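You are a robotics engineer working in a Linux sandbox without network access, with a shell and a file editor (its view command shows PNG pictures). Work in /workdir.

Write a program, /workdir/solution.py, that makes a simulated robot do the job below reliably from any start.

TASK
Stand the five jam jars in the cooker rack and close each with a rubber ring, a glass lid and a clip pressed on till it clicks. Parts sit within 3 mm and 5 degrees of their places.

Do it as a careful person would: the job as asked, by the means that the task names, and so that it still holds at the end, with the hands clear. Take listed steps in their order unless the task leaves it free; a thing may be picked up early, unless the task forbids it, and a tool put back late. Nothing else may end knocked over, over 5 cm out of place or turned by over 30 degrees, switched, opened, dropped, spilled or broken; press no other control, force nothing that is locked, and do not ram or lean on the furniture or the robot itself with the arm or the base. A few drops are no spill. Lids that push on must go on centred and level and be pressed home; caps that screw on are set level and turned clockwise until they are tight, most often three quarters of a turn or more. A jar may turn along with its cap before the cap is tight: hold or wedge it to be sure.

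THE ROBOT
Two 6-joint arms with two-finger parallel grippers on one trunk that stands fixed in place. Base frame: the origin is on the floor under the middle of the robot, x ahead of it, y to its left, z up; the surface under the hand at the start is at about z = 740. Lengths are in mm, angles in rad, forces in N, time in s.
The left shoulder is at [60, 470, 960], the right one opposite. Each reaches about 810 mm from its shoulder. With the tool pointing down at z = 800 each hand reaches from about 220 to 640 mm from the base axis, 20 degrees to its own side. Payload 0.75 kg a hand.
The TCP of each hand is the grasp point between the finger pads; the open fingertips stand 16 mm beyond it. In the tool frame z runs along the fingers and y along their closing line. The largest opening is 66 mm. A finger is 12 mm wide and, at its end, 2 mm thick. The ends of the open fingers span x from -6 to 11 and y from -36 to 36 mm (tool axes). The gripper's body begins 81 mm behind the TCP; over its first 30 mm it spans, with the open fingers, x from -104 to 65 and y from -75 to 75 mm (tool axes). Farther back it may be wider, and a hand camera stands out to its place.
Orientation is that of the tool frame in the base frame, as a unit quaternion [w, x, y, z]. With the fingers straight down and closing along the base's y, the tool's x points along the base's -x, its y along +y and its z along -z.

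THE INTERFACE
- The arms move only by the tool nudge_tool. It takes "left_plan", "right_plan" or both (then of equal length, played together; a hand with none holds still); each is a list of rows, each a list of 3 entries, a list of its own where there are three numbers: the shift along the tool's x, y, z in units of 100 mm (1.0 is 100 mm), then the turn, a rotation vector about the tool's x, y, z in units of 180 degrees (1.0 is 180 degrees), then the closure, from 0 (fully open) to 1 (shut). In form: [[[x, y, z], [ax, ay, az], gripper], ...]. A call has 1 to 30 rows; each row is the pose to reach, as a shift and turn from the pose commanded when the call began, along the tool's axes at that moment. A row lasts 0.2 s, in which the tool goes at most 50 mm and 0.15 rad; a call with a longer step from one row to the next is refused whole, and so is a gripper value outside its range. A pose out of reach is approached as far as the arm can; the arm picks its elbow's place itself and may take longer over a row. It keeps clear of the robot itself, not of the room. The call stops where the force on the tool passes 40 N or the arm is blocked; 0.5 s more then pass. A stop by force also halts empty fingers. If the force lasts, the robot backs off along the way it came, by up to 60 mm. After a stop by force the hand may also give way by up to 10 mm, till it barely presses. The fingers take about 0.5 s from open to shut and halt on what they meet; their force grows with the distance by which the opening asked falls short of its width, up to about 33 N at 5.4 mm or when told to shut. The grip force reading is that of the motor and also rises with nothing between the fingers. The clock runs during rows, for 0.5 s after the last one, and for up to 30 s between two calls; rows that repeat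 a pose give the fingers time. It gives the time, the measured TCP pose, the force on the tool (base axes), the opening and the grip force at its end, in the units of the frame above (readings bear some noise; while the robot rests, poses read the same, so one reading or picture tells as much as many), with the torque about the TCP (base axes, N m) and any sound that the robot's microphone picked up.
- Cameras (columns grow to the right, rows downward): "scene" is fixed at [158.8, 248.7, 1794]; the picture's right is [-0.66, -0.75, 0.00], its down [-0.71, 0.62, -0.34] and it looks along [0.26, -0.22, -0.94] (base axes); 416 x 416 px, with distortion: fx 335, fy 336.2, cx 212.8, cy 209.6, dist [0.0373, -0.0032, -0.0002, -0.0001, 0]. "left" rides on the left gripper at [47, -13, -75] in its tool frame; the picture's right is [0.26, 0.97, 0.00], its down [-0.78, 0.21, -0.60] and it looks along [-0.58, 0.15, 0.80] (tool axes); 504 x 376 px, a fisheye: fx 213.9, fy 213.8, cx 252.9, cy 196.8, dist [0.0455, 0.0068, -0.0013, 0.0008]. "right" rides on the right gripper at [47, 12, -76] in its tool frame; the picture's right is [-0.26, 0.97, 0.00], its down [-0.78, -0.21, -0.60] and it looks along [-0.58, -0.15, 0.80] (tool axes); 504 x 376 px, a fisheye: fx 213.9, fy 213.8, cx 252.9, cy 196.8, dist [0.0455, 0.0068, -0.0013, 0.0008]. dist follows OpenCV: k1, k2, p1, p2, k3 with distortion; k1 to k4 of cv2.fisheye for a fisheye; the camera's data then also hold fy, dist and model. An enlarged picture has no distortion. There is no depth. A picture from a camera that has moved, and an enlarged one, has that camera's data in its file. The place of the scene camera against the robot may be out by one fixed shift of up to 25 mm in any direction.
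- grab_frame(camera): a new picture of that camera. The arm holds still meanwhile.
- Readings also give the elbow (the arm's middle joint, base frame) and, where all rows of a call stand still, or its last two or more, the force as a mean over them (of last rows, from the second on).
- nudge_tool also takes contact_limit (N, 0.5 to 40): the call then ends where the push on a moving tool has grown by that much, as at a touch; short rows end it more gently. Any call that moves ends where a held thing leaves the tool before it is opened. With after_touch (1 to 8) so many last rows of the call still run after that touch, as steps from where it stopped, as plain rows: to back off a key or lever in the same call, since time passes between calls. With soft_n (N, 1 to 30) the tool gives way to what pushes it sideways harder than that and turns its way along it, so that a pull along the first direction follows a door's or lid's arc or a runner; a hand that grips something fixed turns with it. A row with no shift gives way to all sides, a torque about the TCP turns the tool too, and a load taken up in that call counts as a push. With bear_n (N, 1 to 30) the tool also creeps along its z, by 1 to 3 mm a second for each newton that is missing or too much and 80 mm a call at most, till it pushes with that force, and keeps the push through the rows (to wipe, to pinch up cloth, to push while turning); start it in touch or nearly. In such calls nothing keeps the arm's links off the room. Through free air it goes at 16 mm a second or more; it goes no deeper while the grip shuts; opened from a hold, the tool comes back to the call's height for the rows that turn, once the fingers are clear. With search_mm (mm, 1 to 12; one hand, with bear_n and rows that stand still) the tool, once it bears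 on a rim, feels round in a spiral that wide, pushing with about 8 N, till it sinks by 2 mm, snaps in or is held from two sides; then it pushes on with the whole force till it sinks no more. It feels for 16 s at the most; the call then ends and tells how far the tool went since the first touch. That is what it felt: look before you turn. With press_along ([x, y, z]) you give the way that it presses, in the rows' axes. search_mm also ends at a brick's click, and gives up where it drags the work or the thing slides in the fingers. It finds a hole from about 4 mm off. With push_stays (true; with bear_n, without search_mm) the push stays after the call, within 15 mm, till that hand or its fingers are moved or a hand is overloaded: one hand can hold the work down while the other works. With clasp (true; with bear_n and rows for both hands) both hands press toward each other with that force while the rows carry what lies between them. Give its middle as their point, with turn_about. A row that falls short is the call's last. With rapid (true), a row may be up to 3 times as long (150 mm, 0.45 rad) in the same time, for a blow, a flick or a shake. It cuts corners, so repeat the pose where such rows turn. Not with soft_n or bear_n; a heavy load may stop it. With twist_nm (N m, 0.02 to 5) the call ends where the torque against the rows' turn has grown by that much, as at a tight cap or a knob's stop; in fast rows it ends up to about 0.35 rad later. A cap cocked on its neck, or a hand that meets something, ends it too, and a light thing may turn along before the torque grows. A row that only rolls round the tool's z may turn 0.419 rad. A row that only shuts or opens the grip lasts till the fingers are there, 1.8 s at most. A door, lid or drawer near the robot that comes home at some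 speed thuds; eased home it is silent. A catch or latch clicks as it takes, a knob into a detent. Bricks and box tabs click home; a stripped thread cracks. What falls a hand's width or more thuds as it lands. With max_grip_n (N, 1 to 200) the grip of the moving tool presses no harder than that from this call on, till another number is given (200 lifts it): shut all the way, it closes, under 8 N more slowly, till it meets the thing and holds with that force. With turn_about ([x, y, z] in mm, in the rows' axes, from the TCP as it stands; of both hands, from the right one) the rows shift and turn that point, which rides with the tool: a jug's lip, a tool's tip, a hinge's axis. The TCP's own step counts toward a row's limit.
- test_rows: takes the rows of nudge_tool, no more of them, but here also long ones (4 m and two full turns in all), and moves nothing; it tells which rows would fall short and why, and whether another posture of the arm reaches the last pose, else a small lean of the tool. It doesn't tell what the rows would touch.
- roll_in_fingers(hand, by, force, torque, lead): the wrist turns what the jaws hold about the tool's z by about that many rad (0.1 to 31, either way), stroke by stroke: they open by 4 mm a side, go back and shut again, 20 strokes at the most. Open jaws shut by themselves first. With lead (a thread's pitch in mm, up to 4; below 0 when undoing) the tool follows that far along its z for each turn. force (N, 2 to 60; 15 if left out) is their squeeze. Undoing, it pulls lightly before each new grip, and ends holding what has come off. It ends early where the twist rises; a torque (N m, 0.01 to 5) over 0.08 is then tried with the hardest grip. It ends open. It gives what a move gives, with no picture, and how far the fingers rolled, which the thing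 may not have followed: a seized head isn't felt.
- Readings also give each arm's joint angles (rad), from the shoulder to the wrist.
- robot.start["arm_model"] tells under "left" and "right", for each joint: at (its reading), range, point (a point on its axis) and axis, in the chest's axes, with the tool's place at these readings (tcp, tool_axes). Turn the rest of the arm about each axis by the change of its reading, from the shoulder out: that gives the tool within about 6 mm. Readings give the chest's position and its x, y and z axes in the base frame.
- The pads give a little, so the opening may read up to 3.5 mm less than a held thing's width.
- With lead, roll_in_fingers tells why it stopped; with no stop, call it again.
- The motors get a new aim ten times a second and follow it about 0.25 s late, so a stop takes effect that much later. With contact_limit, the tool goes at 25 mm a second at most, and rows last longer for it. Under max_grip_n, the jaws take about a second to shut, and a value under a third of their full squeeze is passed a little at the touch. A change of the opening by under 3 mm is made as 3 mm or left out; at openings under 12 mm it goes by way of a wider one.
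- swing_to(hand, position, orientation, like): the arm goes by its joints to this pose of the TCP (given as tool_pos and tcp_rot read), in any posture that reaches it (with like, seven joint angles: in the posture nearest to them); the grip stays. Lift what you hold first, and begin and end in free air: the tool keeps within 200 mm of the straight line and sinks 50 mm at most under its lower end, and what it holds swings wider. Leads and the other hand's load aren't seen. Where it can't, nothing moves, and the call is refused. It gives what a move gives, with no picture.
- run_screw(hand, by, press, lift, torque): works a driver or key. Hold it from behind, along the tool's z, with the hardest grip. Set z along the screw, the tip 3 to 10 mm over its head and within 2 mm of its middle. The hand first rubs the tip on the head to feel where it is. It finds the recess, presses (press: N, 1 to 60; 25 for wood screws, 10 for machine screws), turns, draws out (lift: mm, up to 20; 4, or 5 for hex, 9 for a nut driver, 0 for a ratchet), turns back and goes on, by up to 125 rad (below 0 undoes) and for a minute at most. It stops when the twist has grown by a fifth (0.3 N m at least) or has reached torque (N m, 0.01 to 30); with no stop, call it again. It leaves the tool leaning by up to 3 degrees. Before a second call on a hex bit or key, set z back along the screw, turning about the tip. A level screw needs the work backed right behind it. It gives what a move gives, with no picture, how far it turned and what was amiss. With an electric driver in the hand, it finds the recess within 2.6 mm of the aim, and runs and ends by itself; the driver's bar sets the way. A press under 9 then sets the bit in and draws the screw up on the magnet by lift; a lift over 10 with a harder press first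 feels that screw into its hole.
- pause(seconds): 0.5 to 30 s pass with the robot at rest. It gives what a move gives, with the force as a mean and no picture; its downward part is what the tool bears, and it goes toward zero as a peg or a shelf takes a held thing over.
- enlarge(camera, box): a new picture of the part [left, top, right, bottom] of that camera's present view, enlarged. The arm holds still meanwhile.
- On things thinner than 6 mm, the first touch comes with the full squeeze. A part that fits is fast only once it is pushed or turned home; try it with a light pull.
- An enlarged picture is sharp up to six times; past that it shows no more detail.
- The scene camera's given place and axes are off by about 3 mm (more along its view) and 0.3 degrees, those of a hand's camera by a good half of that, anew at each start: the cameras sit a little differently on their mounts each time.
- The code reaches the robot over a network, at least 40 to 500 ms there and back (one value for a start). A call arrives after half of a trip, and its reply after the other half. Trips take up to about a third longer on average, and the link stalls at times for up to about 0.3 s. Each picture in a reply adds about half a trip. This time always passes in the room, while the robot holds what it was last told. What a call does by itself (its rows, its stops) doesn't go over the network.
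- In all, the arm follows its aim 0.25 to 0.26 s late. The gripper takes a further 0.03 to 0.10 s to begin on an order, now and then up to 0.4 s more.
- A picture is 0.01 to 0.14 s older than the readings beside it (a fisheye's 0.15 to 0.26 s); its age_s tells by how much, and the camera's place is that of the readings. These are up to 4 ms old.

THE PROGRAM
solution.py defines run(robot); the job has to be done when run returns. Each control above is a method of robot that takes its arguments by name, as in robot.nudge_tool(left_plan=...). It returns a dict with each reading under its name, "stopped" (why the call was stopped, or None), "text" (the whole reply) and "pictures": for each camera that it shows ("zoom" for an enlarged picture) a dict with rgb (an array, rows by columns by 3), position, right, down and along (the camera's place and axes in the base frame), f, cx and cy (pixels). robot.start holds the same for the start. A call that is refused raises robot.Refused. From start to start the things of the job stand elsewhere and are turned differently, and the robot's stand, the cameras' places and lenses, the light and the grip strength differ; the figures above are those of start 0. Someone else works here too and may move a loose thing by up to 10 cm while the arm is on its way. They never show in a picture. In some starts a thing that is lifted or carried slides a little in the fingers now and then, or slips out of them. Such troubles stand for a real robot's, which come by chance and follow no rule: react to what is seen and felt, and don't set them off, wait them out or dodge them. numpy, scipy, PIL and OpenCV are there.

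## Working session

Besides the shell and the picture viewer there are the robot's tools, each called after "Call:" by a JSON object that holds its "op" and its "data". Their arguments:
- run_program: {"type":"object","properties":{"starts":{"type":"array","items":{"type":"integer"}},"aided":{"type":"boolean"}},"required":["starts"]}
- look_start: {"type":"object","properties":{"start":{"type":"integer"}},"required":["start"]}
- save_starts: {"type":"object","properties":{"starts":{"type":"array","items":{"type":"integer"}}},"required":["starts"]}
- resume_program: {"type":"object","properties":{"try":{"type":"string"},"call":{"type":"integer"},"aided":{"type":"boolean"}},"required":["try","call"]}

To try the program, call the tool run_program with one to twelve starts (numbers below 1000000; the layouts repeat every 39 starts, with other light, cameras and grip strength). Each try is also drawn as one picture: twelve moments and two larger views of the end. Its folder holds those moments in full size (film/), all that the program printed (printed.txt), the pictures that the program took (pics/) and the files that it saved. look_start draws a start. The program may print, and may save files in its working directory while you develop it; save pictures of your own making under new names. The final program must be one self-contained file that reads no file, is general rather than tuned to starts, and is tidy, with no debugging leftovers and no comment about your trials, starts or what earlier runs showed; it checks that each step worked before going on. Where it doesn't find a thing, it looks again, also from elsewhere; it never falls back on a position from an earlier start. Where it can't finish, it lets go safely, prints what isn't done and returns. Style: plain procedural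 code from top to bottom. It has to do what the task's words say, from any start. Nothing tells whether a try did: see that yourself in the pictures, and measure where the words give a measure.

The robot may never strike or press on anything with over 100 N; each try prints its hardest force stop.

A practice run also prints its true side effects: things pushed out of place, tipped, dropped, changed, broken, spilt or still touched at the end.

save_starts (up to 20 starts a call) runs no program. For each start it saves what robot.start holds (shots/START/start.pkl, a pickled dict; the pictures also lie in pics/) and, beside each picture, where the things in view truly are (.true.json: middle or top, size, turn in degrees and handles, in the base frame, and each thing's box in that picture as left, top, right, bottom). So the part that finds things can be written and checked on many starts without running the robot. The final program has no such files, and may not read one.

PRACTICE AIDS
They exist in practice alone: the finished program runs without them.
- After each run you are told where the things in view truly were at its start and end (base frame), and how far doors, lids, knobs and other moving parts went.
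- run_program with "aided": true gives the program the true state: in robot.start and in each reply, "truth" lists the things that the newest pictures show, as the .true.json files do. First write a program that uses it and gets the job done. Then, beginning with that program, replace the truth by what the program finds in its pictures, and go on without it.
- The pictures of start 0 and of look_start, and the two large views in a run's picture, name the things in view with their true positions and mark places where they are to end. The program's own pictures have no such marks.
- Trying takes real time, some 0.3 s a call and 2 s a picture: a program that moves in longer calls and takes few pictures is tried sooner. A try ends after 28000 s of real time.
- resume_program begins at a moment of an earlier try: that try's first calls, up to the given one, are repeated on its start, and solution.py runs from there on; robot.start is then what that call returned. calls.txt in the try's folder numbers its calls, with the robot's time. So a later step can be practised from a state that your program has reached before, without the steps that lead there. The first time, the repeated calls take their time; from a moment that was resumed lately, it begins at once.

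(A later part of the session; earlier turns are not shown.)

```bash
cd /workdir && cat src/c_parts.py src/dev.py exp/common.py
```

```text
# ---------------------------------------------------------------- the parts and how they look

HEIGHT = {"jar": 66.0, "ring": 2.0, "lid": 11.0, "clip": 14.0}
FLANGE = 60.0
CIRCLES = {"jar": [(22.2, 49), (28, 60), (17.4, 66), (19, 66), (20.4, 60), (28, 54.5)],
           "ring": [(28, 2), (21.2, 2)],
           "lid": [(27.9, 10), (21.4, 5), (26.8, 11), (27.9, 0)]}
# A clip lying on its edge: x runs from the shoulders toward the arch, y from leg to leg.
CLIP_HALF = np.array([[-26.3, 31.6], [-21.75, 27.8], [-18.3, 29.4], [0, 29.4], [0, 21.8], [12.5, 9.0]])
CLIP_LINE = np.vstack([CLIP_HALF, CLIP_HALF[::-1] * [1, -1]])


def line_outline(corners, spacing):
    points, along = [], []
    for a, b in zip(corners[:-1], corners[1:]):
        length = np.linalg.norm(b - a)
        count = max(1, int(length / spacing))
        points += [a + (b - a) * (k + 1) / (count + 1) for k in range(count)]
        along += [(b - a) / length] * count
    return np.array(points), np.array(along)


def outline_of(kind):
    """Points on a part's edges, in its own frame, and the edges' directions there."""
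    if kind == "clip":
        return line_outline(np.c_[CLIP_LINE, [HEIGHT["clip"]] * len(CLIP_LINE)], 1.2)
    return joined([round_outline(height * UP, radius, 72)[:2] for radius, height in CIRCLES[kind]])


def log_colours(view, blur=0.8):
    return np.log(cv2.GaussianBlur(view["rgb"].astype(np.float32), (0, 0), blur) + 20)


def moved(pose, change):
    """A pose after a shift and a turn along its own axes."""
    return pose[0] + pose[1] @ change[:3], pose[1] @ turn(change[3:])


def placed(pose, points):
    return pose[0] + np.asarray(points, float) @ pose[1].T


def fit_outline(view, outline, pose, spread, thin=False):
    """The pose, within about spread of the given one, at which the outline lies best on the picture's edges.

    With thin, the outline is a thin bright line. Also gives the share of the outline that was found.
    """
    image, (points, along) = log_colours(view), outline
    spread = np.asarray(spread, float)
    trials = np.random.default_rng(1).uniform(-1, 1, (2500, 6))
    trials[0] = 0
    total, rows = np.zeros(6), np.arange(len(points))[:, None]
    for scale in (1, 0.6, 0.35, 0.2, 0.1, 0.05, 0.025):
        pixels, normals = outline_pixels(view, placed(pose, points), along @ pose[1].T, 0 * along)
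        slope = np.stack([((project(view, placed(moved(pose, 0.01 * move), points)) - pixels) * normals).sum(1) * 100
                          for move in np.diag(spread * scale)], 1)
        shifts = slope @ trials.T
        reach = int(min(abs(shifts).max(), 150)) + 8
        values = sample(image, pixels[:, None] + normals[:, None] * np.arange(-reach, reach + 0.1, 0.5)[None, :, None])
        if thin:
            side = int(round(1.6 * view["f"] / np.linalg.norm(pose[0] - view["place"]) + 2))
            grey = values.mean(2)
            strength = np.clip(grey - np.maximum(np.roll(grey, side, 1), np.roll(grey, -side, 1)), 0, None)
        else:
            strength = np.linalg.norm(np.roll(values, 2, 1) - np.roll(values, -2, 1), axis=2) / 1.7
        strength = np.nan_to_num(strength / (strength + 0.08)).astype(np.float32)
        smooth = cv2.GaussianBlur(strength, (0, 0), sigmaX=max(0.7, shifts.std() / 4), sigmaY=1e-3)
        scores = smooth[rows, np.clip(np.round(2 * (shifts + reach)).astype(int), 0, 4 * reach)].mean(0)
        scores -= 0.004 * ((total + trials * scale) ** 2 * (spread > 0)).sum(1)
        best = trials[np.argsort(-scores)[:5]].mean(0) * scale
        pose, total = moved(pose, best * spread), total + best
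    return pose, float((strength[:, 2 * reach - 1:2 * reach + 2].max(1) > 0.4).mean())


def edge_directions(plan):
    """For each cell, how clearly an edge runs there and which way, as a vector at twice its normal's angle."""
    gx, gy = (np.nan_to_num(cv2.Sobel(plan, cv2.CV_32F, k, 1 - k) / 8).reshape(plan.shape[:2] + (-1,)) for k in (0, 1))
    xx, yy, xy = (cv2.GaussianBlur(g.mean(2), (0, 0), 0.8) for g in (gx * gx, gy * gy, gx * gy))
    return np.stack([xx - yy, 2 * xy]) / (xx + yy + 0.035 ** 2)


def outline_match(directions, points, along, grain):
    """How well the edges agree with the outline, for each place of its origin."""
    middle = int(44 / grain)
    kernels = np.zeros((2, 2 * middle + 1, 2 * middle + 1), np.float32)
    cells = tuple(np.round(points[:, :2].T / grain).astype(int) + middle)
    np.add.at(kernels[0], cells, along[:, 1] ** 2 - along[:, 0] ** 2)
    np.add.at(kernels[1], cells, -2 * along[:, 0] * along[:, 1])
    return sum(cv2.filter2D(d, -1, k, borderType=cv2.BORDER_CONSTANT) for d, k in zip(directions, kernels)) / len(points)


def tints(view, points):
    """Redness, greenness against blue, and brightness at these points, as logarithms."""
    r, g, b = np.nan_to_num(sample(log_colours(view), project(view, points)[None])[0]).T
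    return r - g, g - b, (r + g + b) / 3


def has_colour(view, kind, pose):
    """Whether jam is red, rubber orange and a lid pale green where this part would be."""
    if kind == "jar":
        red, green, _ = tints(view, placed(pose, np.vstack([circle(49 * UP, r) for r in (10, 15, 20)])))
        return np.mean((red > 0.3) & (green < 0.15)) > 0.3
    if kind == "ring":
        red, green, _ = tints(view, placed(pose, circle(2 * UP, 24.6)))
        return np.mean((red > 0.35) & (green > 0.18)) > 0.6
    if kind == "lid":
        red, green, light = tints(view, placed(pose, np.vstack([circle(10 * UP, r) for r in (8, 16, 23)])))
        around = tints(view, placed(pose, circle(5 * UP, 37)))[2]
        return np.mean((red < 0) & (green > 0.01)) > 0.5 and np.median(light) > np.percentile(around, 30) + 0.3
    return True


def tab_turned(view, pose):
    """A ring's pose, turned so that its x axis points along the tab, or None if no tab shows."""
    outward = circle(0 * UP, 1, 180)
    red = np.mean([tints(view, placed(pose, 2 * UP + r * outward))[0] for r in (31, 32.5, 34)], 0)
    orange = np.median(tints(view, placed(pose, circle(2 * UP, 24.6)))[0])
    like = np.clip(1 - abs(red - orange) / 0.3, 0, 1)
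    fit = sum(np.roll(like, k) * (1 if abs(k) <= 4 else -0.4 * (abs(k) > 6)) for k in range(-11, 12))
    return (pose[0], pose[1] @ rot_z(heading(outward[fit.argmax()]))) if fit.max() > 3.5 else None


def spot(view, kind, near, within, most=4):
    """Parts of a kind that rest at about near's height within this distance: (quality, pose), the best first."""
    grain, found = 1.3, []
    grid = plan_grid(near, within + 36, grain)
    pixel_size = np.linalg.norm(near - view["place"]) / view["f"]
    points, along = outline_of(kind)
    if kind == "clip":
        grey = log_colours(view, 0.6).mean(2)
        ridges = cv2.morphologyEx(grey, cv2.MORPH_TOPHAT, np.ones((int(1.2 / pixel_size) * 2 + 3,) * 2))
        plan = sample(cv2.GaussianBlur(ridges, (0, 0), 0.7 / pixel_size), project(view, grid + HEIGHT[kind] * UP))
        directions, yaws = edge_directions(plan), np.radians(np.arange(0, 360, 6))
        scores = np.array([outline_match(directions, points @ rot_z(yaw).T, along @ rot_z(yaw).T, grain) for yaw in yaws])
    else:
        image, yaws = log_colours(view, max(0.8, 0.5 / pixel_size)), [0.0]
        scores = np.mean([outline_match(edge_directions(sample(image, project(view, grid + points[k, 2] * UP))),
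                                        points[k:k + 72], along[k:k + 72], grain) for k in (0, 72)], 0)[None]
    best = scores.max(0) * (np.linalg.norm(grid - near, axis=2) < within)
    peaks = np.argwhere((best == cv2.dilate(best, np.ones((13, 13)))) & (best > 0.22))
    for cell in map(tuple, peaks[np.argsort(-best[tuple(peaks.T)])][:3 * most]):
        pose = grid[cell], rot_z(yaws[scores[(slice(None),) + cell].argmax()])
        if len(found) < most and has_colour(view, kind, pose) and all(apart(pose[0], other[0]) > 30 for _, other in found):
            pose, quality = fit_outline(view, (points, along), pose, [2.5, 2.5, 0, 0, 0, 0.09 * (kind == "clip")], kind == "clip")
            if quality > 0.5:
                found.append((quality, pose))
    return sorted(found, key=lambda entry: -entry[0])


# ---- development only
import pickle, sys, time, traceback
np.set_printoptions(precision=1, suppress=True, linewidth=220)
LOG=[]; OUT=open('out.txt','w'); NCALL=[0]
def say(*a):
    print(f'[{NCALL[0]}]',*[round(float(x),2) if isinstance(x,(float,np.floating)) else x for x in a],file=OUT); OUT.flush()
class Spy:
    def __init__(s,r): s.r=r; s.start=r.start; s.Refused=r.Refused; s.truth=r.start.get('truth')
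    def __getattr__(s,n):
        f=getattr(s.r,n)
        def g(**kw):
            rep=f(**kw); NCALL[0]+=1
            if 'left_tool_pos' in rep and n!='enlarge': LOG.append(dict(n=n,call=NCALL[0],hands=[h for h in SIDE if h+'_plan' in kw or kw.get('hand')==h],rep={k:v for k,v in rep.items() if k not in ('pictures','truth','text')}))
            if 'truth' in rep: s.truth=rep['truth']
            if rep.get('stopped'): say('STOP',rep['stopped'][:200])
            for l in rep['text'].split('\n'):
                if any(w in l for w in ('sound','click','thud','heard','short','reach','slid','left the')): say('TEXT',l[:200])
            return rep
        return g
_send=send
def send(robot,hand,poses,closures=None,**o):
    n=len(LOG); r=_send(robot,hand,poses,closures,**o); LOG[-1]['cmd']=[joints_for(hand,p,ARM[hand]['q']) for p in poses]; LOG[-1]['hand']=hand; LOG[-1]['q']=ARM[hand]['q']; LOG[-1]['tag']=TAG[0]; return r
def keep(name='state'):
    pickle.dump((ARM,RACK,globals().get('PARTS'),NCALL[0]),open(f'{name}_{NCALL[0]}.pkl','wb')); say('kept',name)
def restore(robot,path):
    a,r,p,n=pickle.load(open(path,'rb')); ARM.update(a); RACK.update(r); NCALL[0]=n
    if p is not None: PARTS[:]=p
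    for h in SIDE:
        if 'doubt' not in ARM[h]: ARM[h].update(lag=np.array([[0, -22, -9, 0, 0, 0], [5.5, 13, 5, 3, 2, 4]]).T * 1e-3,doubt=np.array([np.eye(2) * 0.003 ** 2] * 6))
VIEWS=[]
_look=look
def look(robot,hand,points,margin=8):
    v=_look(robot,hand,points,margin); v['call']=NCALL[0]; v['tag']=TAG[0]; v['mount']=ARM[hand]['mount']; v['gap']=ARM[hand]['gap']; v['rack']=dict(RACK); v['tool']=tool_of(v,hand); VIEWS.append(v); return v
TAG=['']
def truth(robot,name): return [t for t in robot.start['truth'] if t['name']==name]
def run(robot):
    robot=Spy(robot); t0=time.time()
    try: main(robot)
    except Exception: say(traceback.format_exc()); print('EXC')
    say('real',time.time()-t0,'cpu',time.process_time())
    pickle.dump(VIEWS,open('views.pkl','wb')); pickle.dump(ARM,open('arm.pkl','wb')); pickle.dump(LOG,open('log.pkl','wb'))
def tip_pose(point,axes,depth):
    lean=np.arcsin(-axes[2,0]); x=3.85+4.1*np.clip(lean/0.5,-1,1)
    p=point-axes@[x,0,16]; low=min((axes@[xx,0,16])[2] for xx in (-1.35,9))+p[2]
    return p+UP*(point[2]-depth-low),axes
def up(p,h): return p[0]+h*UP,p[1]
def goto(robot,h,pose,z=880):
    t=true_pose(h)
    if t[0][2]<z-5: follow(robot,h,[(at_height(t[0],z),t[1])])
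    swing(robot,h,(at_height(pose[0],max(z,pose[0][2])),pose[1])); follow(robot,h,[pose]); n=NCALL[0]; e=true_pose(h)[0]-pose[0]; ok=settle(robot,h,pose); say('goto',e,ok,NCALL[0]-n,true_pose(h)[0]-pose[0])
def relook(robot,h,kind,p,within=15):
    v=look(robot,h,np.vstack([circle(p,36+within),circle(p+UP*HEIGHT[kind],36+within)]),2); f=spot(v,kind,p,within,1); say('relook',kind,[(round(q,2),x[0]) for q,x in f]); return f[0][1],v
def down(robot,h,pose,step=8):
    follow(robot,h,[up(pose,4)],step=step); e=true_pose(h)[0]-pose[0]; follow(robot,h,[pose],step=step); say('down',e,true_pose(h)[0]-pose[0],'F',ARM[h]['force'])
def rel(a,b): return a[1].T@(b[0]-a[0]),a[1].T@b[1]
def comp(a,b): return a[0]+a[1]@b[0],a[1]@b[1]
def inv(a): return -a[1].T@a[0],a[1].T
def inhand(robot,h,kind,held,spread=(3,3,3,.1,.1,0)):
    p=comp(true_pose(h),held); v=look(robot,h,placed(p,outline_of(kind)[0]),22); v['part']=p
    p2,q=fit_outline(v,outline_of(kind),comp(tool_of(v,h),held),spread,kind=='clip'); v['fit']=p2; v['kind']=kind
    h2=rel(tool_of(v,h),p2); say('inhand',kind,round(q,2),h2[0]-held[0],np.degrees(turn_vector(h2[1]@held[1].T)),'gap',ARM[h]['gap']); return h2
def grip(robot,h,gap,**o):
    r=set_gap(robot,h,gap,**o); say('grip',gap,'->',r[h+'_finger_gap'],r[h+'_grasp_force']); return r
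def move_round(robot,h,kind,p,target,lean,gz,gap,drop,sw=0,above=30):
    TAG[0]=kind
    ax=aim(heading(p-shoulder(h))+sw,lean); goto(robot,h,up(tip_pose(p+gz*UP,ax,0),45)); part,v=relook(robot,h,kind,p)
    g=tip_pose(part[0]+gz*UP,ax,0); settle(robot,h,up(g,HEIGHT[kind]-gz+8)); down(robot,h,g); grip(robot,h,gap)
    held=rel(true_pose(h),part); follow(robot,h,[up(g,25)],step=10); held=inhand(robot,h,kind,held)
    ax2=aim(heading(target-shoulder(h))+sw,lean); g2=(target-ax2@held[0],ax2)
    goto(robot,h,up(g2,above),z=925 if kind=='jar' else 880); held=inhand(robot,h,kind,held); g2=(target-ax2@held[0],ax2); settle(robot,h,up(g2,above-8))
    down(robot,h,up(g2,drop)); inhand(robot,h,kind,held); grip(robot,h,66); follow(robot,h,[up(g2,45)],step=12)
    v=look(robot,h,np.vstack([circle(target,40),circle(target+UP*HEIGHT[kind],40)])); p2,q=fit_outline(v,outline_of(kind),(target,np.eye(3)),[3,3,3,.1,.1,0]); v['fit']=p2; v['kind']=kind
    say('placed',kind,round(q,2),p2[0]-target,np.degrees(p2[1][:2,2])); return p2
```

```bash
cd /workdir && for f in exp/e2.py exp/e3.py exp/e4.py exp/e5.py show.py t3.py t7.py t2.py lib0.py; do echo "## $f"; cat $f; done; ls runs; cat runs/012_start6/out.txt | cut -c1-220 | tail -50
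```

```text
## exp/e2.py
def main(robot):
    set_up_arms(robot); park(robot,'right'); park(robot,'left')
    TAG[0]='find'; first=find_rack(robot); say(first,RACK, [ (t['centre'],t['yaw']) for t in truth(robot,'cooker rack')])
    for h in (first,'left' if first=='right' else 'right'):
        TAG[0]='cal'; calibrate(robot,h); say(h,len(ARM[h]['located']),np.abs([ (tool_at(h,q,ARM[h]['faults'])[0]-s[0]) for q,s in ARM[h]['located']]).max(0), ARM[h]['faults'][0,:3],ARM[h]['faults'][0,5]*57)
        park(robot,h); TAG[0]='finger'; f=ARM[h]['faults'][6,:3].copy(); ok=measure_fingers(robot,h); say('fingers',ok,f,ARM[h]['faults'][6,:3]-f)
    TAG[0]='survey'
    for h in SIDE:
        for x,y in ((330,450),(330,270),(330,90),(520,90),(520,270),(520,450),(710,450),(710,270),(710,90)):
            spot=np.array([x,-SIDE[h]*y,TABLE]); pose=vantage(h,spot,330,raised=.5,lean=0.15 if x<700 else .5)
            if pose is None: say('none',x,y); continue
            swing(robot,h,pose); look(robot,h,circle(spot+10*UP,145))
        park(robot,h)
    keep()
## exp/e3.py
def main(robot):
    restore(robot,'/workdir/runs/011_start6/state_131.pkl')
    S=on_rack(SOCKETS); t=S[np.argmin(S[:,0]+0.3*S[:,1])]; say(S,t)
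    jar=move_round(robot,'left','jar',np.array([417,231,740.]),t,.35,48,0,0.5)
    follow(robot,'left',[up(true_pose('left'),60)]); park(robot,'left'); keep()
    t=at_height(jar[0],PLATE+60)
    move_round(robot,'right','ring',np.array([532,-201,760.]),t,.35,-2,54,2.5,above=22); keep()
    move_round(robot,'right','lid',np.array([432,-231,740.]),t+2*UP,.35,2,50,.5,above=22)
    follow(robot,'right',[up(true_pose('right'),60)]); park(robot,'right'); keep()
## exp/e4.py
def main(robot):
    restore(robot,'/workdir/runs/012_start6/state_246.pkl'); h='left'; TAG[0]='clip'
    p=np.array([367,363,740.]); swing(robot,h,vantage(h,p,200)); c,v=relook(robot,h,'clip',p)
    ax=aim(heading(c[1][:,0]),np.radians(-40)); g=(placed(c,[-6,0,6])-ax@[3.85,0,16],ax)
    goto(robot,h,up(g,40)); c,v=relook(robot,h,'clip',p); ax=aim(heading(c[1][:,0]),np.radians(-40)); g=(placed(c,[-6,0,6])-ax@[3.85,0,16],ax)
    settle(robot,h,up(g,20)); down(robot,h,g); held=rel(true_pose(h),c); inhand(robot,h,'clip',held,(3,3,3,.1,.1,.1)); grip(robot,h,0)
    follow(robot,h,[up(g,25)],step=10); held=inhand(robot,h,'clip',held,(3,3,3,.1,.1,.1))
    lid=np.array([397.3,-29.4,821.4]); az=heading(lid-shoulder(h))-np.radians(30)
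    def tool_for(held):
        R=aim(az,np.radians(50))@held[1]; w=np.cross(R[:,0],UP); R=turn(w)@R
        return comp((lid-7*R[:,2],R),inv(held))
    g=tool_for(held); goto(robot,h,up(g,45),z=900); held=inhand(robot,h,'clip',held,(3,3,3,.1,.1,.1)); g=tool_for(held); settle(robot,h,up(g,33)); keep()
    follow(robot,h,[up(g,28)],step=5); ARM[h]['touching']=True; s=ARM[h]['sent']
    for k in range(1,15):
        r=send(robot,h,[up(s,-3*k)]*3); say(28-3*k,true_pose(h)[0]-g[0],ARM[h]['force'],r['left_finger_gap'])
        if k%3==0: inhand(robot,h,'clip',held,(3,3,3,.1,.1,.1))
        if r['stopped'] or 'click' in r['text']: say(r['text']); break
    inhand(robot,h,'clip',held,(3,3,3,.1,.1,.1)); grip(robot,h,66); ARM[h]['touching']=False; follow(robot,h,[up(g,45)],step=10); look(robot,h,np.vstack([circle(lid+15*UP,40),circle(lid-30*UP,40)]))
    follow(robot,h,[up(g,70)]); park(robot,h)
    for sw in (0,.8):
        swing(robot,'right',vantage('right',lid,190,sw,.5)); look(robot,'right',np.vstack([circle(lid+15*UP,40),circle(lid-30*UP,40)]))
    keep()
## exp/e5.py
def main(robot):
    restore(robot,'/workdir/runs/012_start6/state_246.pkl'); h='right'
    np.set_printoptions(formatter={'float':lambda x:f'{x:6.1f}'})
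    swing(robot,h,(np.array([400,-100,900.]),aim(.8,.35))); q0=joints_for(h,ARM[h]['sent'])
    def show(t,r,c): say(t,r['time'],(ARM[h]['q']-q0)*1e3,'J',(np.delete(r[h+'_joint angles'],2)-q0)*1e3)
    for d in ([0,0,0,0,0,0],[20,40,25,20,20,20],[20,45,30,25,25,25],[-20,-40,-25,-20,-20,-20],[-15,-15,-15,-15,-15,-15],[0,0,0,0,0,0],[5,5,5,5,5,5]):
        r=send(robot,h,[tool_at(h,q0+np.array(d)*1e-3)]*2); show(str(d),r,d)
        for k in range(3): r=take_readings(robot.pause(seconds=0.5 if k<2 else 3)); show('   ',r,d)
    say(r[h+'_tcp_rot'],r[h+'_tool_pos'],r['text'])
## show.py
import pickle,sys
from sol import *
from lib0 import *
run=lastrun() if len(sys.argv)<3 or sys.argv[2]=='-' else 'runs/'+sys.argv[2]
V=pickle.load(open(run+'/views.pkl','rb')); ims=[]
sel=eval('V['+sys.argv[1]+']') if len(sys.argv)>1 else V
for v in sel:
    im=v['rgb'].copy()
    if 'fit' in v:
        for p in project(v,placed(v['fit'],outline_of(v['kind'])[0][::3])): cv2.circle(im,tuple(np.int32(np.clip(p,-9,999).round())),1,(0,0,255),-1)
    cv2.putText(im,f"{v['call']} {v['tag']}",(5,22),0,.7,(255,255,0),2); ims.append(im)
sheet(ims,'a',int(sys.argv[3]) if len(sys.argv)>3 else 5,int(sys.argv[4]) if len(sys.argv)>4 else 380)
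## t3.py
import pickle,sys,time,json,glob
from sol import *
from lib0 import *
from t2 import mosaic
np.set_printoptions(precision=2,suppress=True,linewidth=200)
FL={'jar':TABLE,'lid':TABLE,'clip':TABLE,'ring':TABLE+20}
ims=[]
for s in map(int,sys.argv[1:]):
    V=[v for v in pickle.load(open(f'runs/011_start{s}/views.pkl','rb')) if v['tag']=='survey']; t=time.time()
    im=mosaic(V)
    for kind in FL:
        cl=[]
        for v in V:
            d=v['axes']@[(252-v['cx'])/v['f'],(252-v['cy'])/v['f'],1]; c=v['place']+d*(TABLE-v['place'][2])/d[2]
            for q,p in spot(v,kind,at_height(c,FL[kind]),170,6):
                if kind=='ring':
                    p2=tab_turned(v,p); p=p2 or p
                for c_ in cl:
                    if apart(c_[0][1][0],p[0])<15: c_.append((q,p)); break
                else: cl.append([(q,p)])
        cl.sort(key=lambda c:-max(q for q,p in c))
        print(s,kind,' | '.join(f"{c[0][1][0][0]:.0f},{c[0][1][0][1]:.0f} "+','.join(f'{q*100:.0f}' for q,p in c)+f" s{np.ptp([p[0] for q,p in c],axis=0).max():.1f}"+(' y'+','.join(f'{np.degrees(heading(p[1][:,0])):.0f}' for q,p in c) if kind in ('ring',) else '') for c in cl))
    print(time.time()-t)
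## t7.py
import json,glob
from sol import *
np.set_printoptions(precision=0,suppress=True,linewidth=200)
def things(s):
    T={}
    for f in glob.glob(f'shots/{s}/pics/*.true.json'):
        for l in json.load(open(f)).values():
            if isinstance(l,list):
                for t in l: T[(t['name'],*t['centre'])]=t
    return list(T.values())
if __name__=='__main__':
  for s in range(20):
    T=things(s); rk=[t for t in T if t['name']=='cooker rack'][0]
    S=np.array(rk['centre'])+SOCKETS@rot_z(np.radians(rk['yaw'])).T
    L=np.array([apart(p,shoulder('left')) for p in S]); R=np.array([apart(p,shoulder('right')) for p in S])
    far=lambda n,h:max(apart(t['centre'],shoulder(h)) for t in T if t['name']==n)
    print(s,rk['centre'][:2],rk['yaw'],'L',np.sort(L)[::-1][:3],'R',np.sort(R)[::-1][:3],'worst',np.minimum(L,R).max().round(),'jar',round(far('jam jar','left')),'ring',round(far('rubber ring','right')),'lid',round(far('glass lid','right')))
## t2.py
import pickle,sys
from sol import *
from lib0 import *
def mosaic(V,z=TABLE+5,grain=1.5):
    x,y=np.meshgrid(np.arange(900,160,-grain),np.arange(620,-620,-grain),indexing='ij'); G=np.stack([x,y,0*x+z],-1)
    S=np.zeros(G.shape); W=np.zeros(x.shape)
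    for v in V:
        px=project(v,G); im=sample(cv2.GaussianBlur(v['rgb'].astype(np.float32),(0,0),.8),px); w=np.exp(-((px-252)**2).sum(-1)/2/50**2)*np.isfinite(im[...,0])
        S+=np.nan_to_num(im)*w[...,None]; W+=w
    return np.uint8(S/(W[...,None]+1e-30))
if __name__=='__main__':
    ims=[mosaic([v for v in pickle.load(open(f'runs/011_start{s}/views.pkl','rb')) if v['tag']=='survey']) for s in (6,0,3,1,16,17,19,9)]
    sheet(ims,'a',2)
## lib0.py
import pickle, json, numpy as np, cv2
from PIL import Image
def load(s): return pickle.load(open(f'shots/{s}/start.pkl','rb'))
def up(a,k): return cv2.resize(a,None,fx=k,fy=k,interpolation=cv2.INTER_CUBIC)
def save(a,n): Image.fromarray(a).save(f'/workdir/v/{n}.png')
import glob
def lastrun(k=-1): return sorted(glob.glob('/workdir/runs/*'))[k]
def sheet(ims,name,cols=3,size=None):
    if size: ims=[cv2.resize(i,None,fx=size/max(i.shape[:2]),fy=size/max(i.shape[:2]),interpolation=cv2.INTER_AREA if size<max(i.shape[:2]) else cv2.INTER_CUBIC) for i in ims]
    H=max(i.shape[0] for i in ims); W=max(i.shape[1] for i in ims)
    rows=(len(ims)+cols-1)//cols; out=np.zeros((rows*H,cols*W,3),np.uint8)
    for n,i in enumerate(ims):
        if i.ndim==2: i=np.dstack([i]*3)
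        out[n//cols*H:n//cols*H+i.shape[0],n%cols*W:n%cols*W+i.shape[1]]=i
    save(out,name)
def rd(f): return np.array(Image.open(f).convert('RGB'))
002_start1
003_start6
004_start6
005_start6
006_start6
007_start2
008_start3
008_start6
009_start6
010_start6
011_start0
011_start1
011_start16
011_start17
011_start19
011_start3
011_start6
011_start9
012_start6
013_start6
014_start6
[131] [[530.   25.5 748. ]
 [472.6  94.  748. ]
 [389.8  60.5 748. ]
 [396.  -28.6 748. ]
 [482.7 -50.2 748. ]] [396.  -28.6 748. ]
[139] goto [ 1.  -0.7  0.8] True 5 [-0.3  0.3 -0.8]
[140] relook jar [(0.77, array([418.5, 231.2, 740. ]))]
[147] down [-0.7 -0.2  4.9] [-0.8  0.2 -1.7] F [-1.5 -0.1  0.7]
[148] grip 0 -> 54.9 33.2
[150] inhand jar 0.81 [ 0.2  0.4 -0.4] [ 0.1  0.4 -0. ] gap 54.9
[160] goto [-2.8 -0.3 -6.5] False 6 [-1.4 -1.   0.7]
[161] inhand jar 0.85 [-0.2 -0.1  0.1] [ 0.1 -0.2 -0.1] gap 54.9
[169] down [ 0.1 -1.1  5. ] [-0.  -1.4  1.2] F [-0.1 -0.1  0.2]
[170] inhand jar 0.81 [0.2 0.3 0. ] [-0.2  0.2  0.1] gap 54.9
[171] grip 66 -> 65.8 0.1
[173] placed jar 0.79 [ 0.7 -1.3  0.5] [ 0.5 -0.6]
[176] kept state
[182] goto [-0.4  0.9  2.5] True 3 [0.1 0.  0.3]
[183] relook ring [(0.96, array([ 531.6, -201.5,  760. ]))]
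[188] down [ 0.1 -0.1  3.8] [1.  0.4 0.9] F [-1.1 -1.7  1.4]
[189] grip 54 -> 54.0 0.7
[191] inhand ring 0.98 [-2.2  0.3  1. ] [-0.3 -0.5  0.1] gap 54.0
[198] goto [0.1 2.2 1.6] True 3 [-0.5 -0.3  0.3]
[199] inhand ring 0.98 [-0.1 -0.   0.2] [ 0.1 -0.2 -0. ] gap 54.0
[203] down [0.4 1.3 4.7] [-0.1  1.1  2.3] F [0.5 0.1 1.9]
[204] inhand ring 0.98 [ 0.1 -0.   0.1] [ 0.2  1.6 -0.1] gap 54.0
[205] grip 66 -> 66.1 0.1
[207] placed ring 0.97 [-0.   0.  -0.4] [-0.  -0.4]
[207] kept state
[214] goto [3.1 2.3 2.5] True 3 [ 0.3 -0.5  0.6]
[215] relook lid [(0.81, array([ 431.8, -230.4,  740. ]))]
[221] down [1.  0.5 3.5] [0.4 0.9 1.3] F [-0.1  1.2  0.6]
[222] grip 50 -> 54.6 31.7
[224] inhand lid 0.73 [-0.   0.1  0.2] [ 0.  -0.2 -0. ] gap 54.6
[234] goto [-1.4  1.9 -2.1] False 6 [-0.3 -0.3  1.1]
[235] inhand lid 0.79 [ 0.  0. -0.] [ 0.   0.1 -0. ] gap 54.6
[239] down [-0.9 -0.2  5.3] [-0.5  0.3 -0.5] F [0.1 0.2 1.5]
[240] inhand lid 0.92 [-0.1 -0.1  0. ] [ 0.2 -0.2 -0.1] gap 54.6
[241] grip 66 -> 65.5 0.1
[243] placed lid 0.85 [0.6 0.5 0.4] [0.1 0.5]
[246] kept state
[246] real 115.65 cpu 2.15
```

View /workdir/start0/pics/000_scene.png

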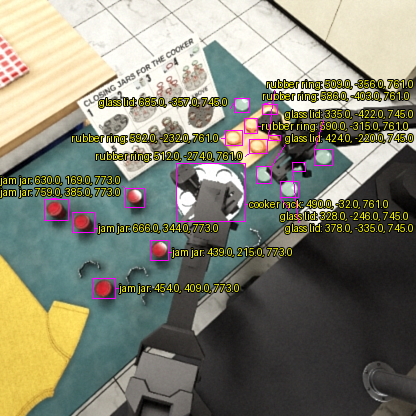

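```bash
cd /workdir && OMP_NUM_THREADS=1 timeout 300 python3 t2.py && python3 t7.py && cat runs/013_start6/out.txt | cut -c1-200 | tail -40
```

```text
0 [490.0, -32.0] -98.0 L [727. 720. 649.] R [686. 662. 618.] worst 662.0 jar 704 ring 583 lid 635
1 [514.0, -61.0] 180.0 L [764. 758. 685.] R [686. 652. 624.] worst 685.0 jar 561 ring 574 lid 405
2 [516.0, 38.0] -94.0 L [693. 689. 613.] R [755. 732. 684.] worst 689.0 jar 545 ring 573 lid 566
3 [556.0, 98.0] -106.0 L [692. 670. 621.] R [830. 789. 772.] worst 692.0 jar 729 ring 659 lid 559
4 [421.0, -34.0] -91.0 L [692. 668. 624.] R [638. 616. 568.] worst 616.0 jar 698 ring 540 lid 453
5 [492.0, -67.0] -94.0 L [759. 743. 684.] R [660. 645. 586.] worst 656.0 jar 703 ring 562 lid 422
6 [467.0, 19.0] -89.0 L [678. 660. 606.] R [707. 688. 634.] worst 660.0 jar 705 ring 626 lid 531
7 [484.0, 69.0] -91.0 L [651. 642. 573.] R [758. 734. 688.] worst 645.0 jar 728 ring 632 lid 452
8 [543.0, -19.0] -96.0 L [752. 748. 672.] R [731. 713. 659.] worst 713.0 jar 734 ring 634 lid 535
9 [473.0, 123.0] -89.0 L [606. 599. 528.] R [795. 770. 727.] worst 606.0 jar 548 ring 666 lid 608
10 [498.0, 17.0] -87.0 L [701. 682. 628.] R [724. 711. 648.] worst 682.0 jar 614 ring 613 lid 471
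11 [540.0, -2.0] -88.0 L [743. 728. 668.] R [737. 728. 659.] worst 728.0 jar 627 ring 623 lid 546
12 [541.0, 15.0] -91.0 L [729. 720. 651.] R [752. 738. 677.] worst 720.0 jar 724 ring 648 lid 497
13 [482.0, -7.0] -96.0 L [704. 695. 626.] R [699. 674. 631.] worst 674.0 jar 664 ring 586 lid 593
14 [470.0, -30.0] -90.0 L [718. 697. 647.] R [671. 656. 597.] worst 656.0 jar 685 ring 581 lid 425
15 [470.0, -30.0] -90.0 L [718. 697. 647.] R [671. 656. 597.] worst 656.0 jar 605 ring 568 lid 679
16 [487.0, -36.0] 94.0 L [735. 709. 667.] R [685. 643. 630.] worst 667.0 jar 670 ring 578 lid 405
17 [445.0, -93.0] -94.0 L [754. 732. 683.] R [609. 592. 537.] worst 609.0 jar 608 ring 500 lid 372
18 [495.0, 8.0] -85.0 L [706. 684. 636.] R [714. 704. 636.] worst 684.0 jar 606 ring 603 lid 687
19 [459.0, -35.0] 0.0 L [720. 674. 668.] R [658. 648. 580.] worst 658.0 jar 620 ring 594 lid 652
[249] relook clip [(1.0, array([367.8, 364. , 740. ]))]
[257] goto [ 2.5  0.5 -3. ] True 4 [ 0.3 -0.4  0.8]
[258] relook clip [(1.0, array([368. , 364.5, 740. ]))]
[263] down [ 2.3 -1.1  5. ] [ 1.  -0.9  0.5] F [-0.1  0.3  2.2]
[264] inhand clip 1.0 [ 0.  -0.9 -0.6] [ 0.2 -0.1 -0.5] gap 65.8
[265] grip 0 -> 61.3 33.7
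[267] inhand clip 1.0 [-0.1 -0.5 -0.8] [-0.5 -0.9 -0.7] gap 61.3
[277] goto [-2.9  0.1 -4.7] False 6 [-0.8 -1.   1.7]
[278] inhand clip 0.46 [ 0.   0.1 -1.9] [2.7 2.3 0.7] gap 61.3
[284] kept state
[286] 25 [-1.6 -1.3 27. ] [-0.9  0.6  3.7] 61.3
[287] 22 [-2.  -0.8 21.9] [0.3 0.1 1.9] 61.3
[288] 19 [-1.8 -0.8 19.3] [ 0.4 -0.5  2. ] 61.3
[289] inhand clip 0.46 [0.2 0.3 0.5] [-2.5  0.4 -1. ] gap 61.3
[290] 16 [-1.9 -0.4 14.9] [-0.6  0.7  1.4] 61.3
[291] 13 [-1.6 -0.6 13.1] [-0.5  0.1  1.9] 61.3
[292] 10 [-2.2 -0.1  8.4] [-0.9  0.6  1.7] 61.3
[293] inhand clip 0.52 [-0.8 -0.6  1.1] [ 0.6 -1.2  0.8] gap 61.3
[294] 7 [-2.1 -0.1  5.5] [-1.   0.8  2. ] 61.3
[295] 4 [-1.5  0.1  4.1] [-0.4  0.9  1.9] 61.3
[296] 1 [-1.1  0.2  3.8] [-2.8  3.9  5.8] 61.3
[297] inhand clip 0.48 [0.1 0.1 0.8] [-1.9  0.9 -0.9] gap 61.3
[298] -2 [-0.3 -0.1  3.3] [-3.   4.2  7.3] 61.3
[299] -5 [ 0.2 -0.6  3.2] [-4.2  6.2  9.9] 61.3
[300] -8 [ 0.5 -1.2  2.9] [-4.2  6.4 12.1] 61.3
[301] inhand clip 0.51 [-1.3 -0.3  2. ] [-0.1 -1.3  0.2] gap 61.3
[302] -11 [ 1.4 -2.4  3.1] [-5.8  8.2 14.1] 61.3
[303] TEXT heard: snap
[303] -14 [ 1.9 -2.4  2.1] [-5.9  8.1 16.1] 61.3
[304] inhand clip 0.55 [-1.2 -0.5  1.3] [-0.3 -3.1  0.4] gap 61.3
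[305] grip 66 -> 66.1 0.0
[316] kept state
[316] real 93.02 cpu 1.47
```

View /workdir/v/a.png

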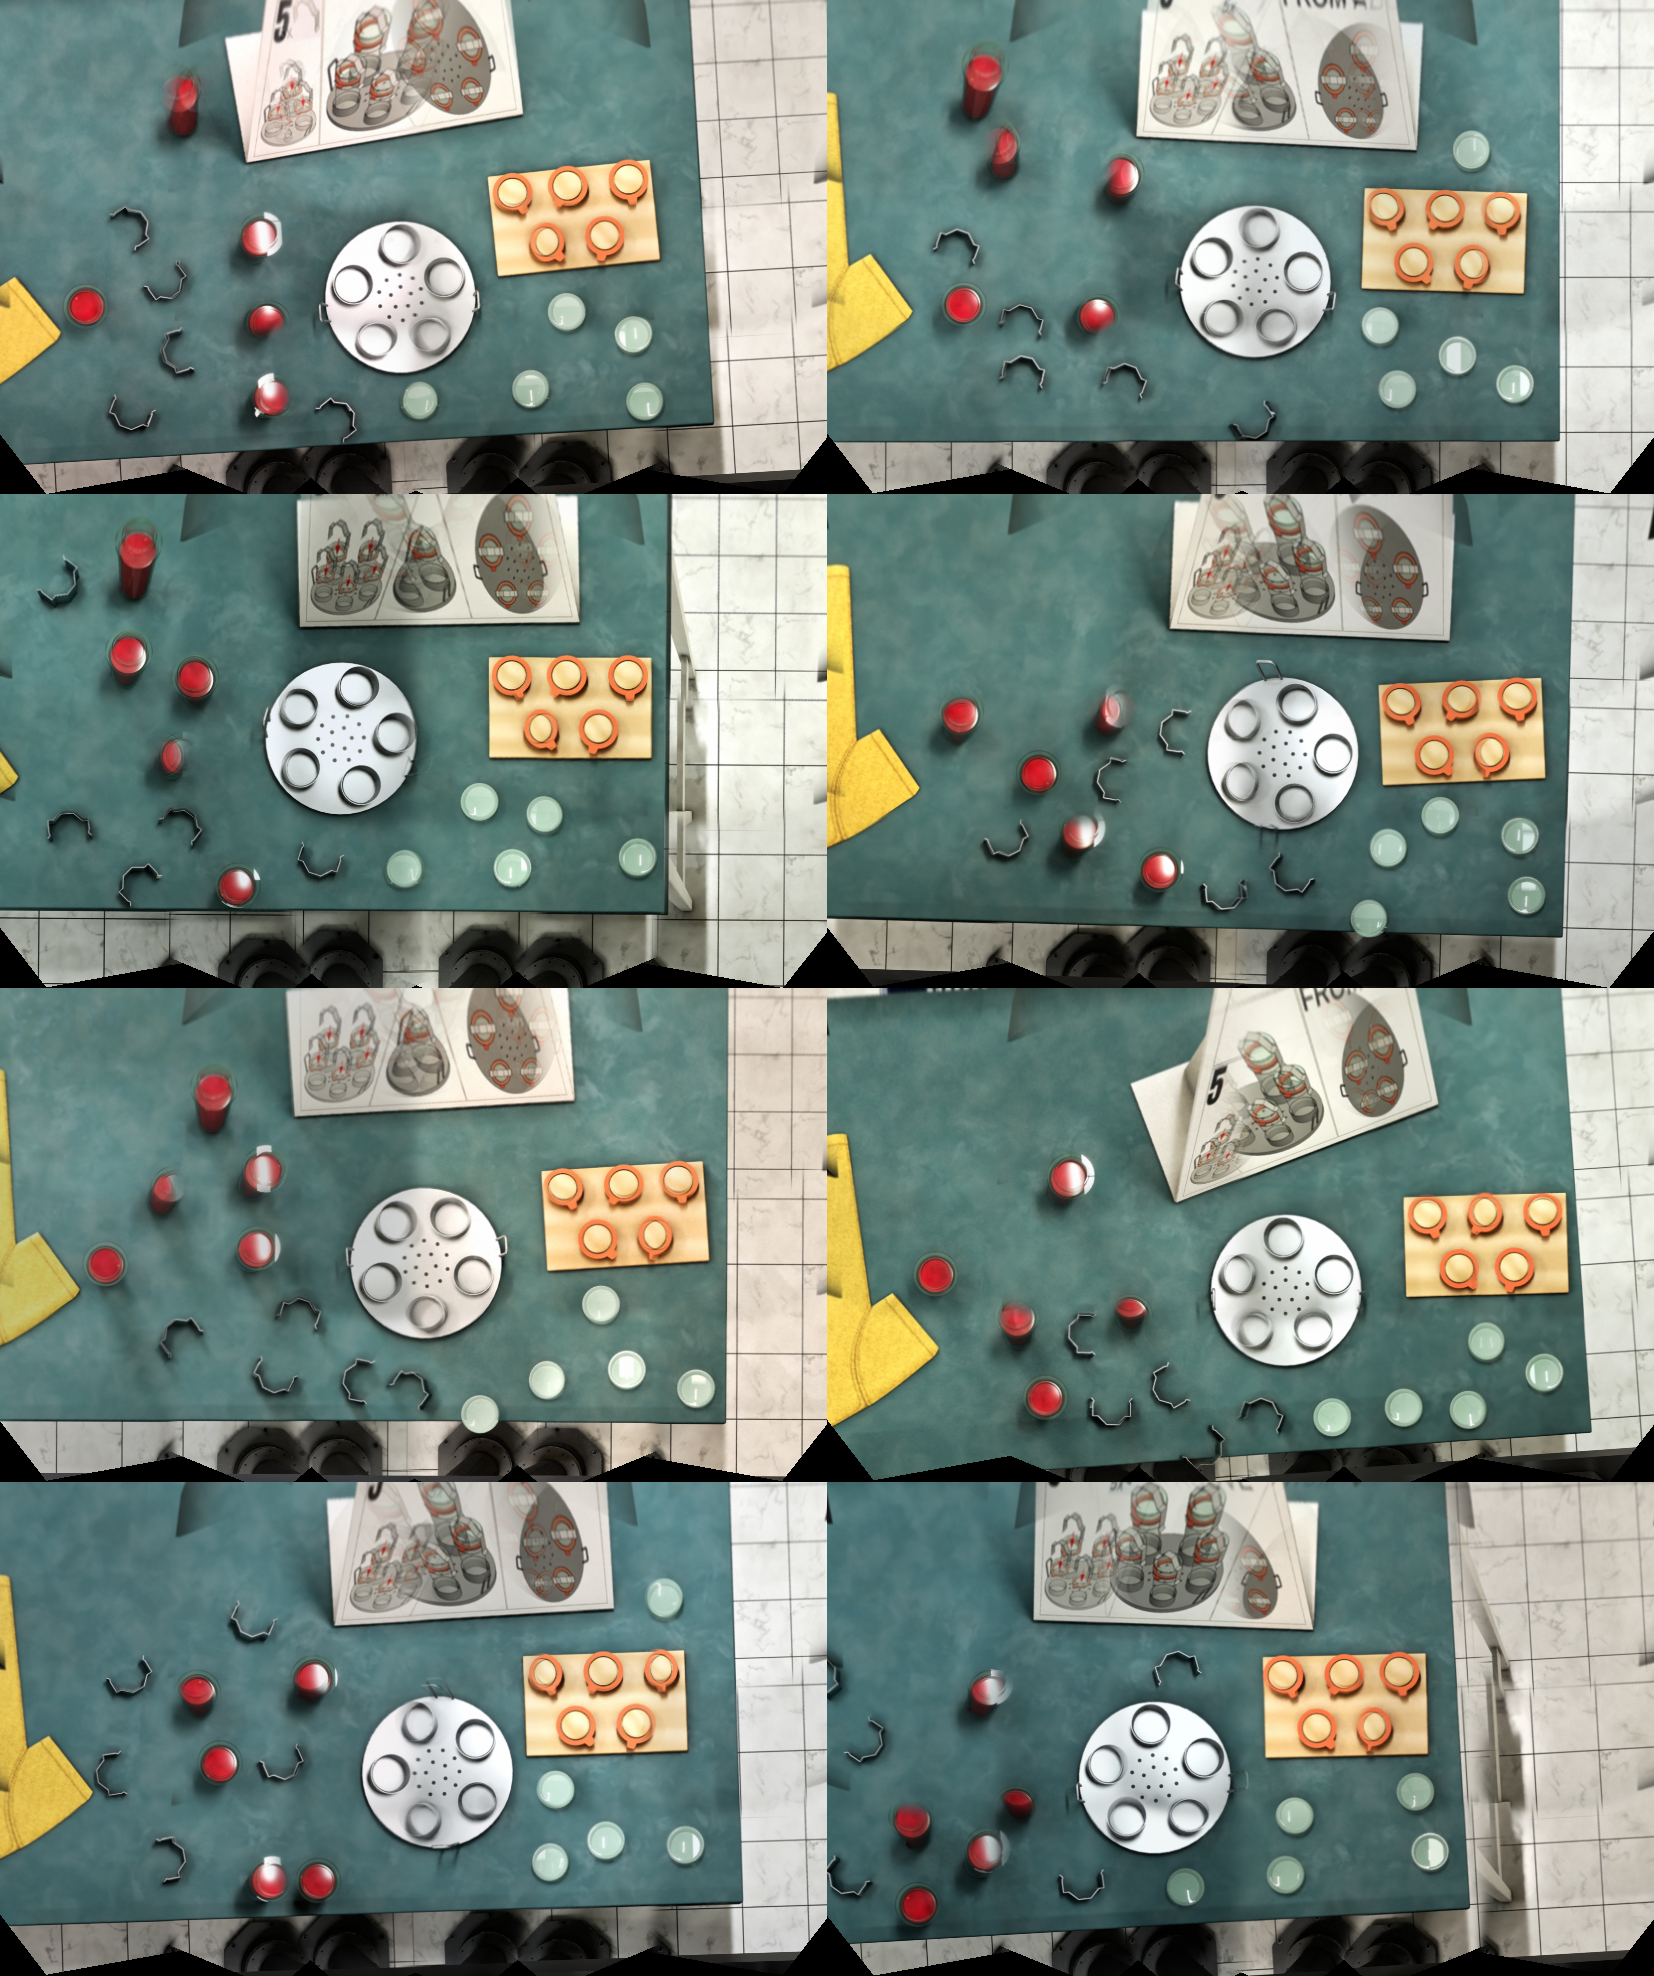

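```bash
cd /workdir && cut -c1-200 runs/014_start6/out.txt | head -60
```

```text
[249] [0, 0, 0, 0, 0, 0] 283.0 [  -3.1    7.0   17.2    0.3    0.8   -4.1] J [  -3.7    8.9   16.3    0.1    2.3   -5.8]
[250]     284.2 [  -3.0    7.5   16.0    0.3    1.5   -4.0] J [  -3.7    8.9   16.3    0.1    0.3   -5.8]
[251]     285.6 [  -2.9    8.2   15.0    0.2    1.9   -3.9] J [  -3.7    8.9   14.3    0.1    0.3   -5.8]
[252]     289.4 [  -2.5    7.9   15.7    1.1   -1.2   -3.9] J [  -3.7    8.9   12.3    0.1    0.3   -5.8]
[253] [20, 40, 25, 20, 20, 20] 290.5 [  12.1   45.7   31.4   23.1   16.1   10.6] J [  12.3   46.9   28.3   23.1   17.3   10.2]
[254]     291.8 [  12.4   45.8   32.4   23.0   15.0   11.1] J [  12.3   46.9   30.3   23.1   17.3   10.2]
[255]     293.0 [  13.2   46.0   32.9   22.7   14.4   12.1] J [  12.3   46.9   30.3   23.1   17.3   10.2]
[256]     296.7 [  14.0   46.2   35.3   21.4   14.4   13.6] J [  14.3   48.9   32.3   23.1   17.3   12.2]
[257] [20, 45, 30, 25, 25, 25] 297.9 [  14.4   51.2   35.7   25.6   22.6   27.5] J [  14.3   52.9   33.3   26.1   24.3   24.2]
[258]     299.1 [  14.8   50.7   37.6   25.7   21.3   25.9] J [  14.3   52.9   33.3   28.1   24.3   24.2]
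[259]     300.4 [  14.2   51.1   36.1   27.3   24.0   24.4] J [  14.3   52.9   33.3   28.1   24.3   24.2]
[260]     304.1 [  14.2   52.3   37.6   28.7   23.1   23.6] J [  14.3   53.9   35.3   28.1   24.3   24.2]
[261] [-20, -40, -25, -20, -20, -20] 305.4 [ -17.7  -11.4   -5.6  -17.9  -14.3  -16.7] J [ -17.7   -9.1   -7.7  -15.9  -11.7  -19.8]
[262]     306.6 [ -17.9  -11.4   -7.5  -17.7  -12.5  -17.1] J [ -17.7  -10.1   -7.7  -15.9  -11.7  -19.8]
[263]     307.9 [ -18.6  -12.4   -5.7  -16.3  -15.8  -18.5] J [ -18.7  -10.1   -9.7  -15.9  -11.7  -19.8]
[264]     311.6 [ -18.4  -12.6  -10.0  -17.4  -13.1  -17.9] J [ -18.7  -12.1  -11.7  -15.9  -11.7  -19.8]
[265] [-15, -15, -15, -15, -15, -15] 312.7 [ -19.1  -11.9   -8.1  -15.9  -14.1  -19.3] J [ -18.7  -10.1   -7.7  -15.9  -15.7  -19.8]
[266]     314.0 [ -19.1  -11.7   -6.6  -16.0  -15.8  -19.2] J [ -18.7  -10.1   -7.7  -15.9  -15.7  -19.8]
[267]     315.2 [ -18.5  -10.7   -6.7  -16.4  -16.6  -18.3] J [ -18.7   -9.1   -7.7  -15.9  -15.7  -19.8]
[268]     319.0 [ -19.4  -10.8   -3.4  -14.7  -18.1  -20.1] J [ -18.7   -9.1   -6.7  -15.9  -15.7  -19.8]
[269] [0, 0, 0, 0, 0, 0] 320.1 [  -8.8    1.6    9.5    3.0    2.0   -7.8] J [  -8.7    3.9    5.3    3.1    5.3   -8.8]
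[270]     321.3 [  -8.4    2.5    8.0    2.3    5.4   -8.9] J [  -8.7    3.9    5.3    2.1    5.3   -8.8]
[271]     322.6 [  -8.2    2.7    8.8    2.2    4.4   -8.6] J [  -6.7    3.9    7.3    2.1    5.3   -8.8]
[272]     326.3 [  -7.5    2.9   10.2    3.1    4.5   -8.4] J [  -6.7    4.9    7.3    2.1    5.3   -7.8]
[273] [5, 5, 5, 5, 5, 5] 327.4 [  -3.9    7.5   13.5    5.3    6.7   -5.3] J [  -3.7    8.9   11.3    5.1    7.3   -3.8]
[274]     328.7 [  -2.6    7.7   14.5    1.8    6.4   -0.1] J [  -3.7    8.9   12.3    5.1    7.3   -3.8]
[275]     329.9 [  -2.3    8.0   15.9    1.6    4.8    0.4] J [  -3.7    8.9   12.3    5.1    7.3   -3.8]
[276]     333.6 [  -2.0    8.6   16.5    3.2    5.3   -2.2] J [  -1.7   10.9   14.3    5.1    7.3   -3.8]
[276] [0.152, -0.333, 0.928, 0.066] [405.4, -95.9, 899.2] time: 333.6
left_tool_pos: [308.2, 566.0, 1014.1]
left_tcp_rot: [0.052, -0.142, 0.988, -0.025]
left_force: [1.1, 0.0, 0.2]
left_mean force: [0.1, 0.1, 0.09]
left_moment: [0.0, -0.04, 0.01]
left_finger_gap: 65.8
left_grasp_force: 0.0
left_joint angles: [-0.428, -0.351, 0.0, 2.087, 0.08, 1.321, -0.159]
left_elbow: [17.0, 449.9, 1262.0]
right_tool_pos: [405.4, -95.9, 899.2]
right_tcp_rot: [0.152, -0.333, 0.928, 0.066]
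right_force: [1.0, -0.5, 1.7]
right_mean force: [0.57, 0.27, 1.43]
right_moment: [-0.06, -0.01, 0.08]
right_finger_gap: 65.5
right_grasp_force: 0.1
right_joint angles: [0.836, 0.4, 0.0, 1.602, -0.035, 0.81, 0.166]
right_elbow: [174.9, -343.0, 1213.0]
chest position: [-0.3, 0.2, 960.0]
chest axes: [[1.0, 0.0, 0.0], [0.0, 1.0, 0.0], [0.0, 0.0, 1.0]]
[276] real 25.34 cpu 0.37
```

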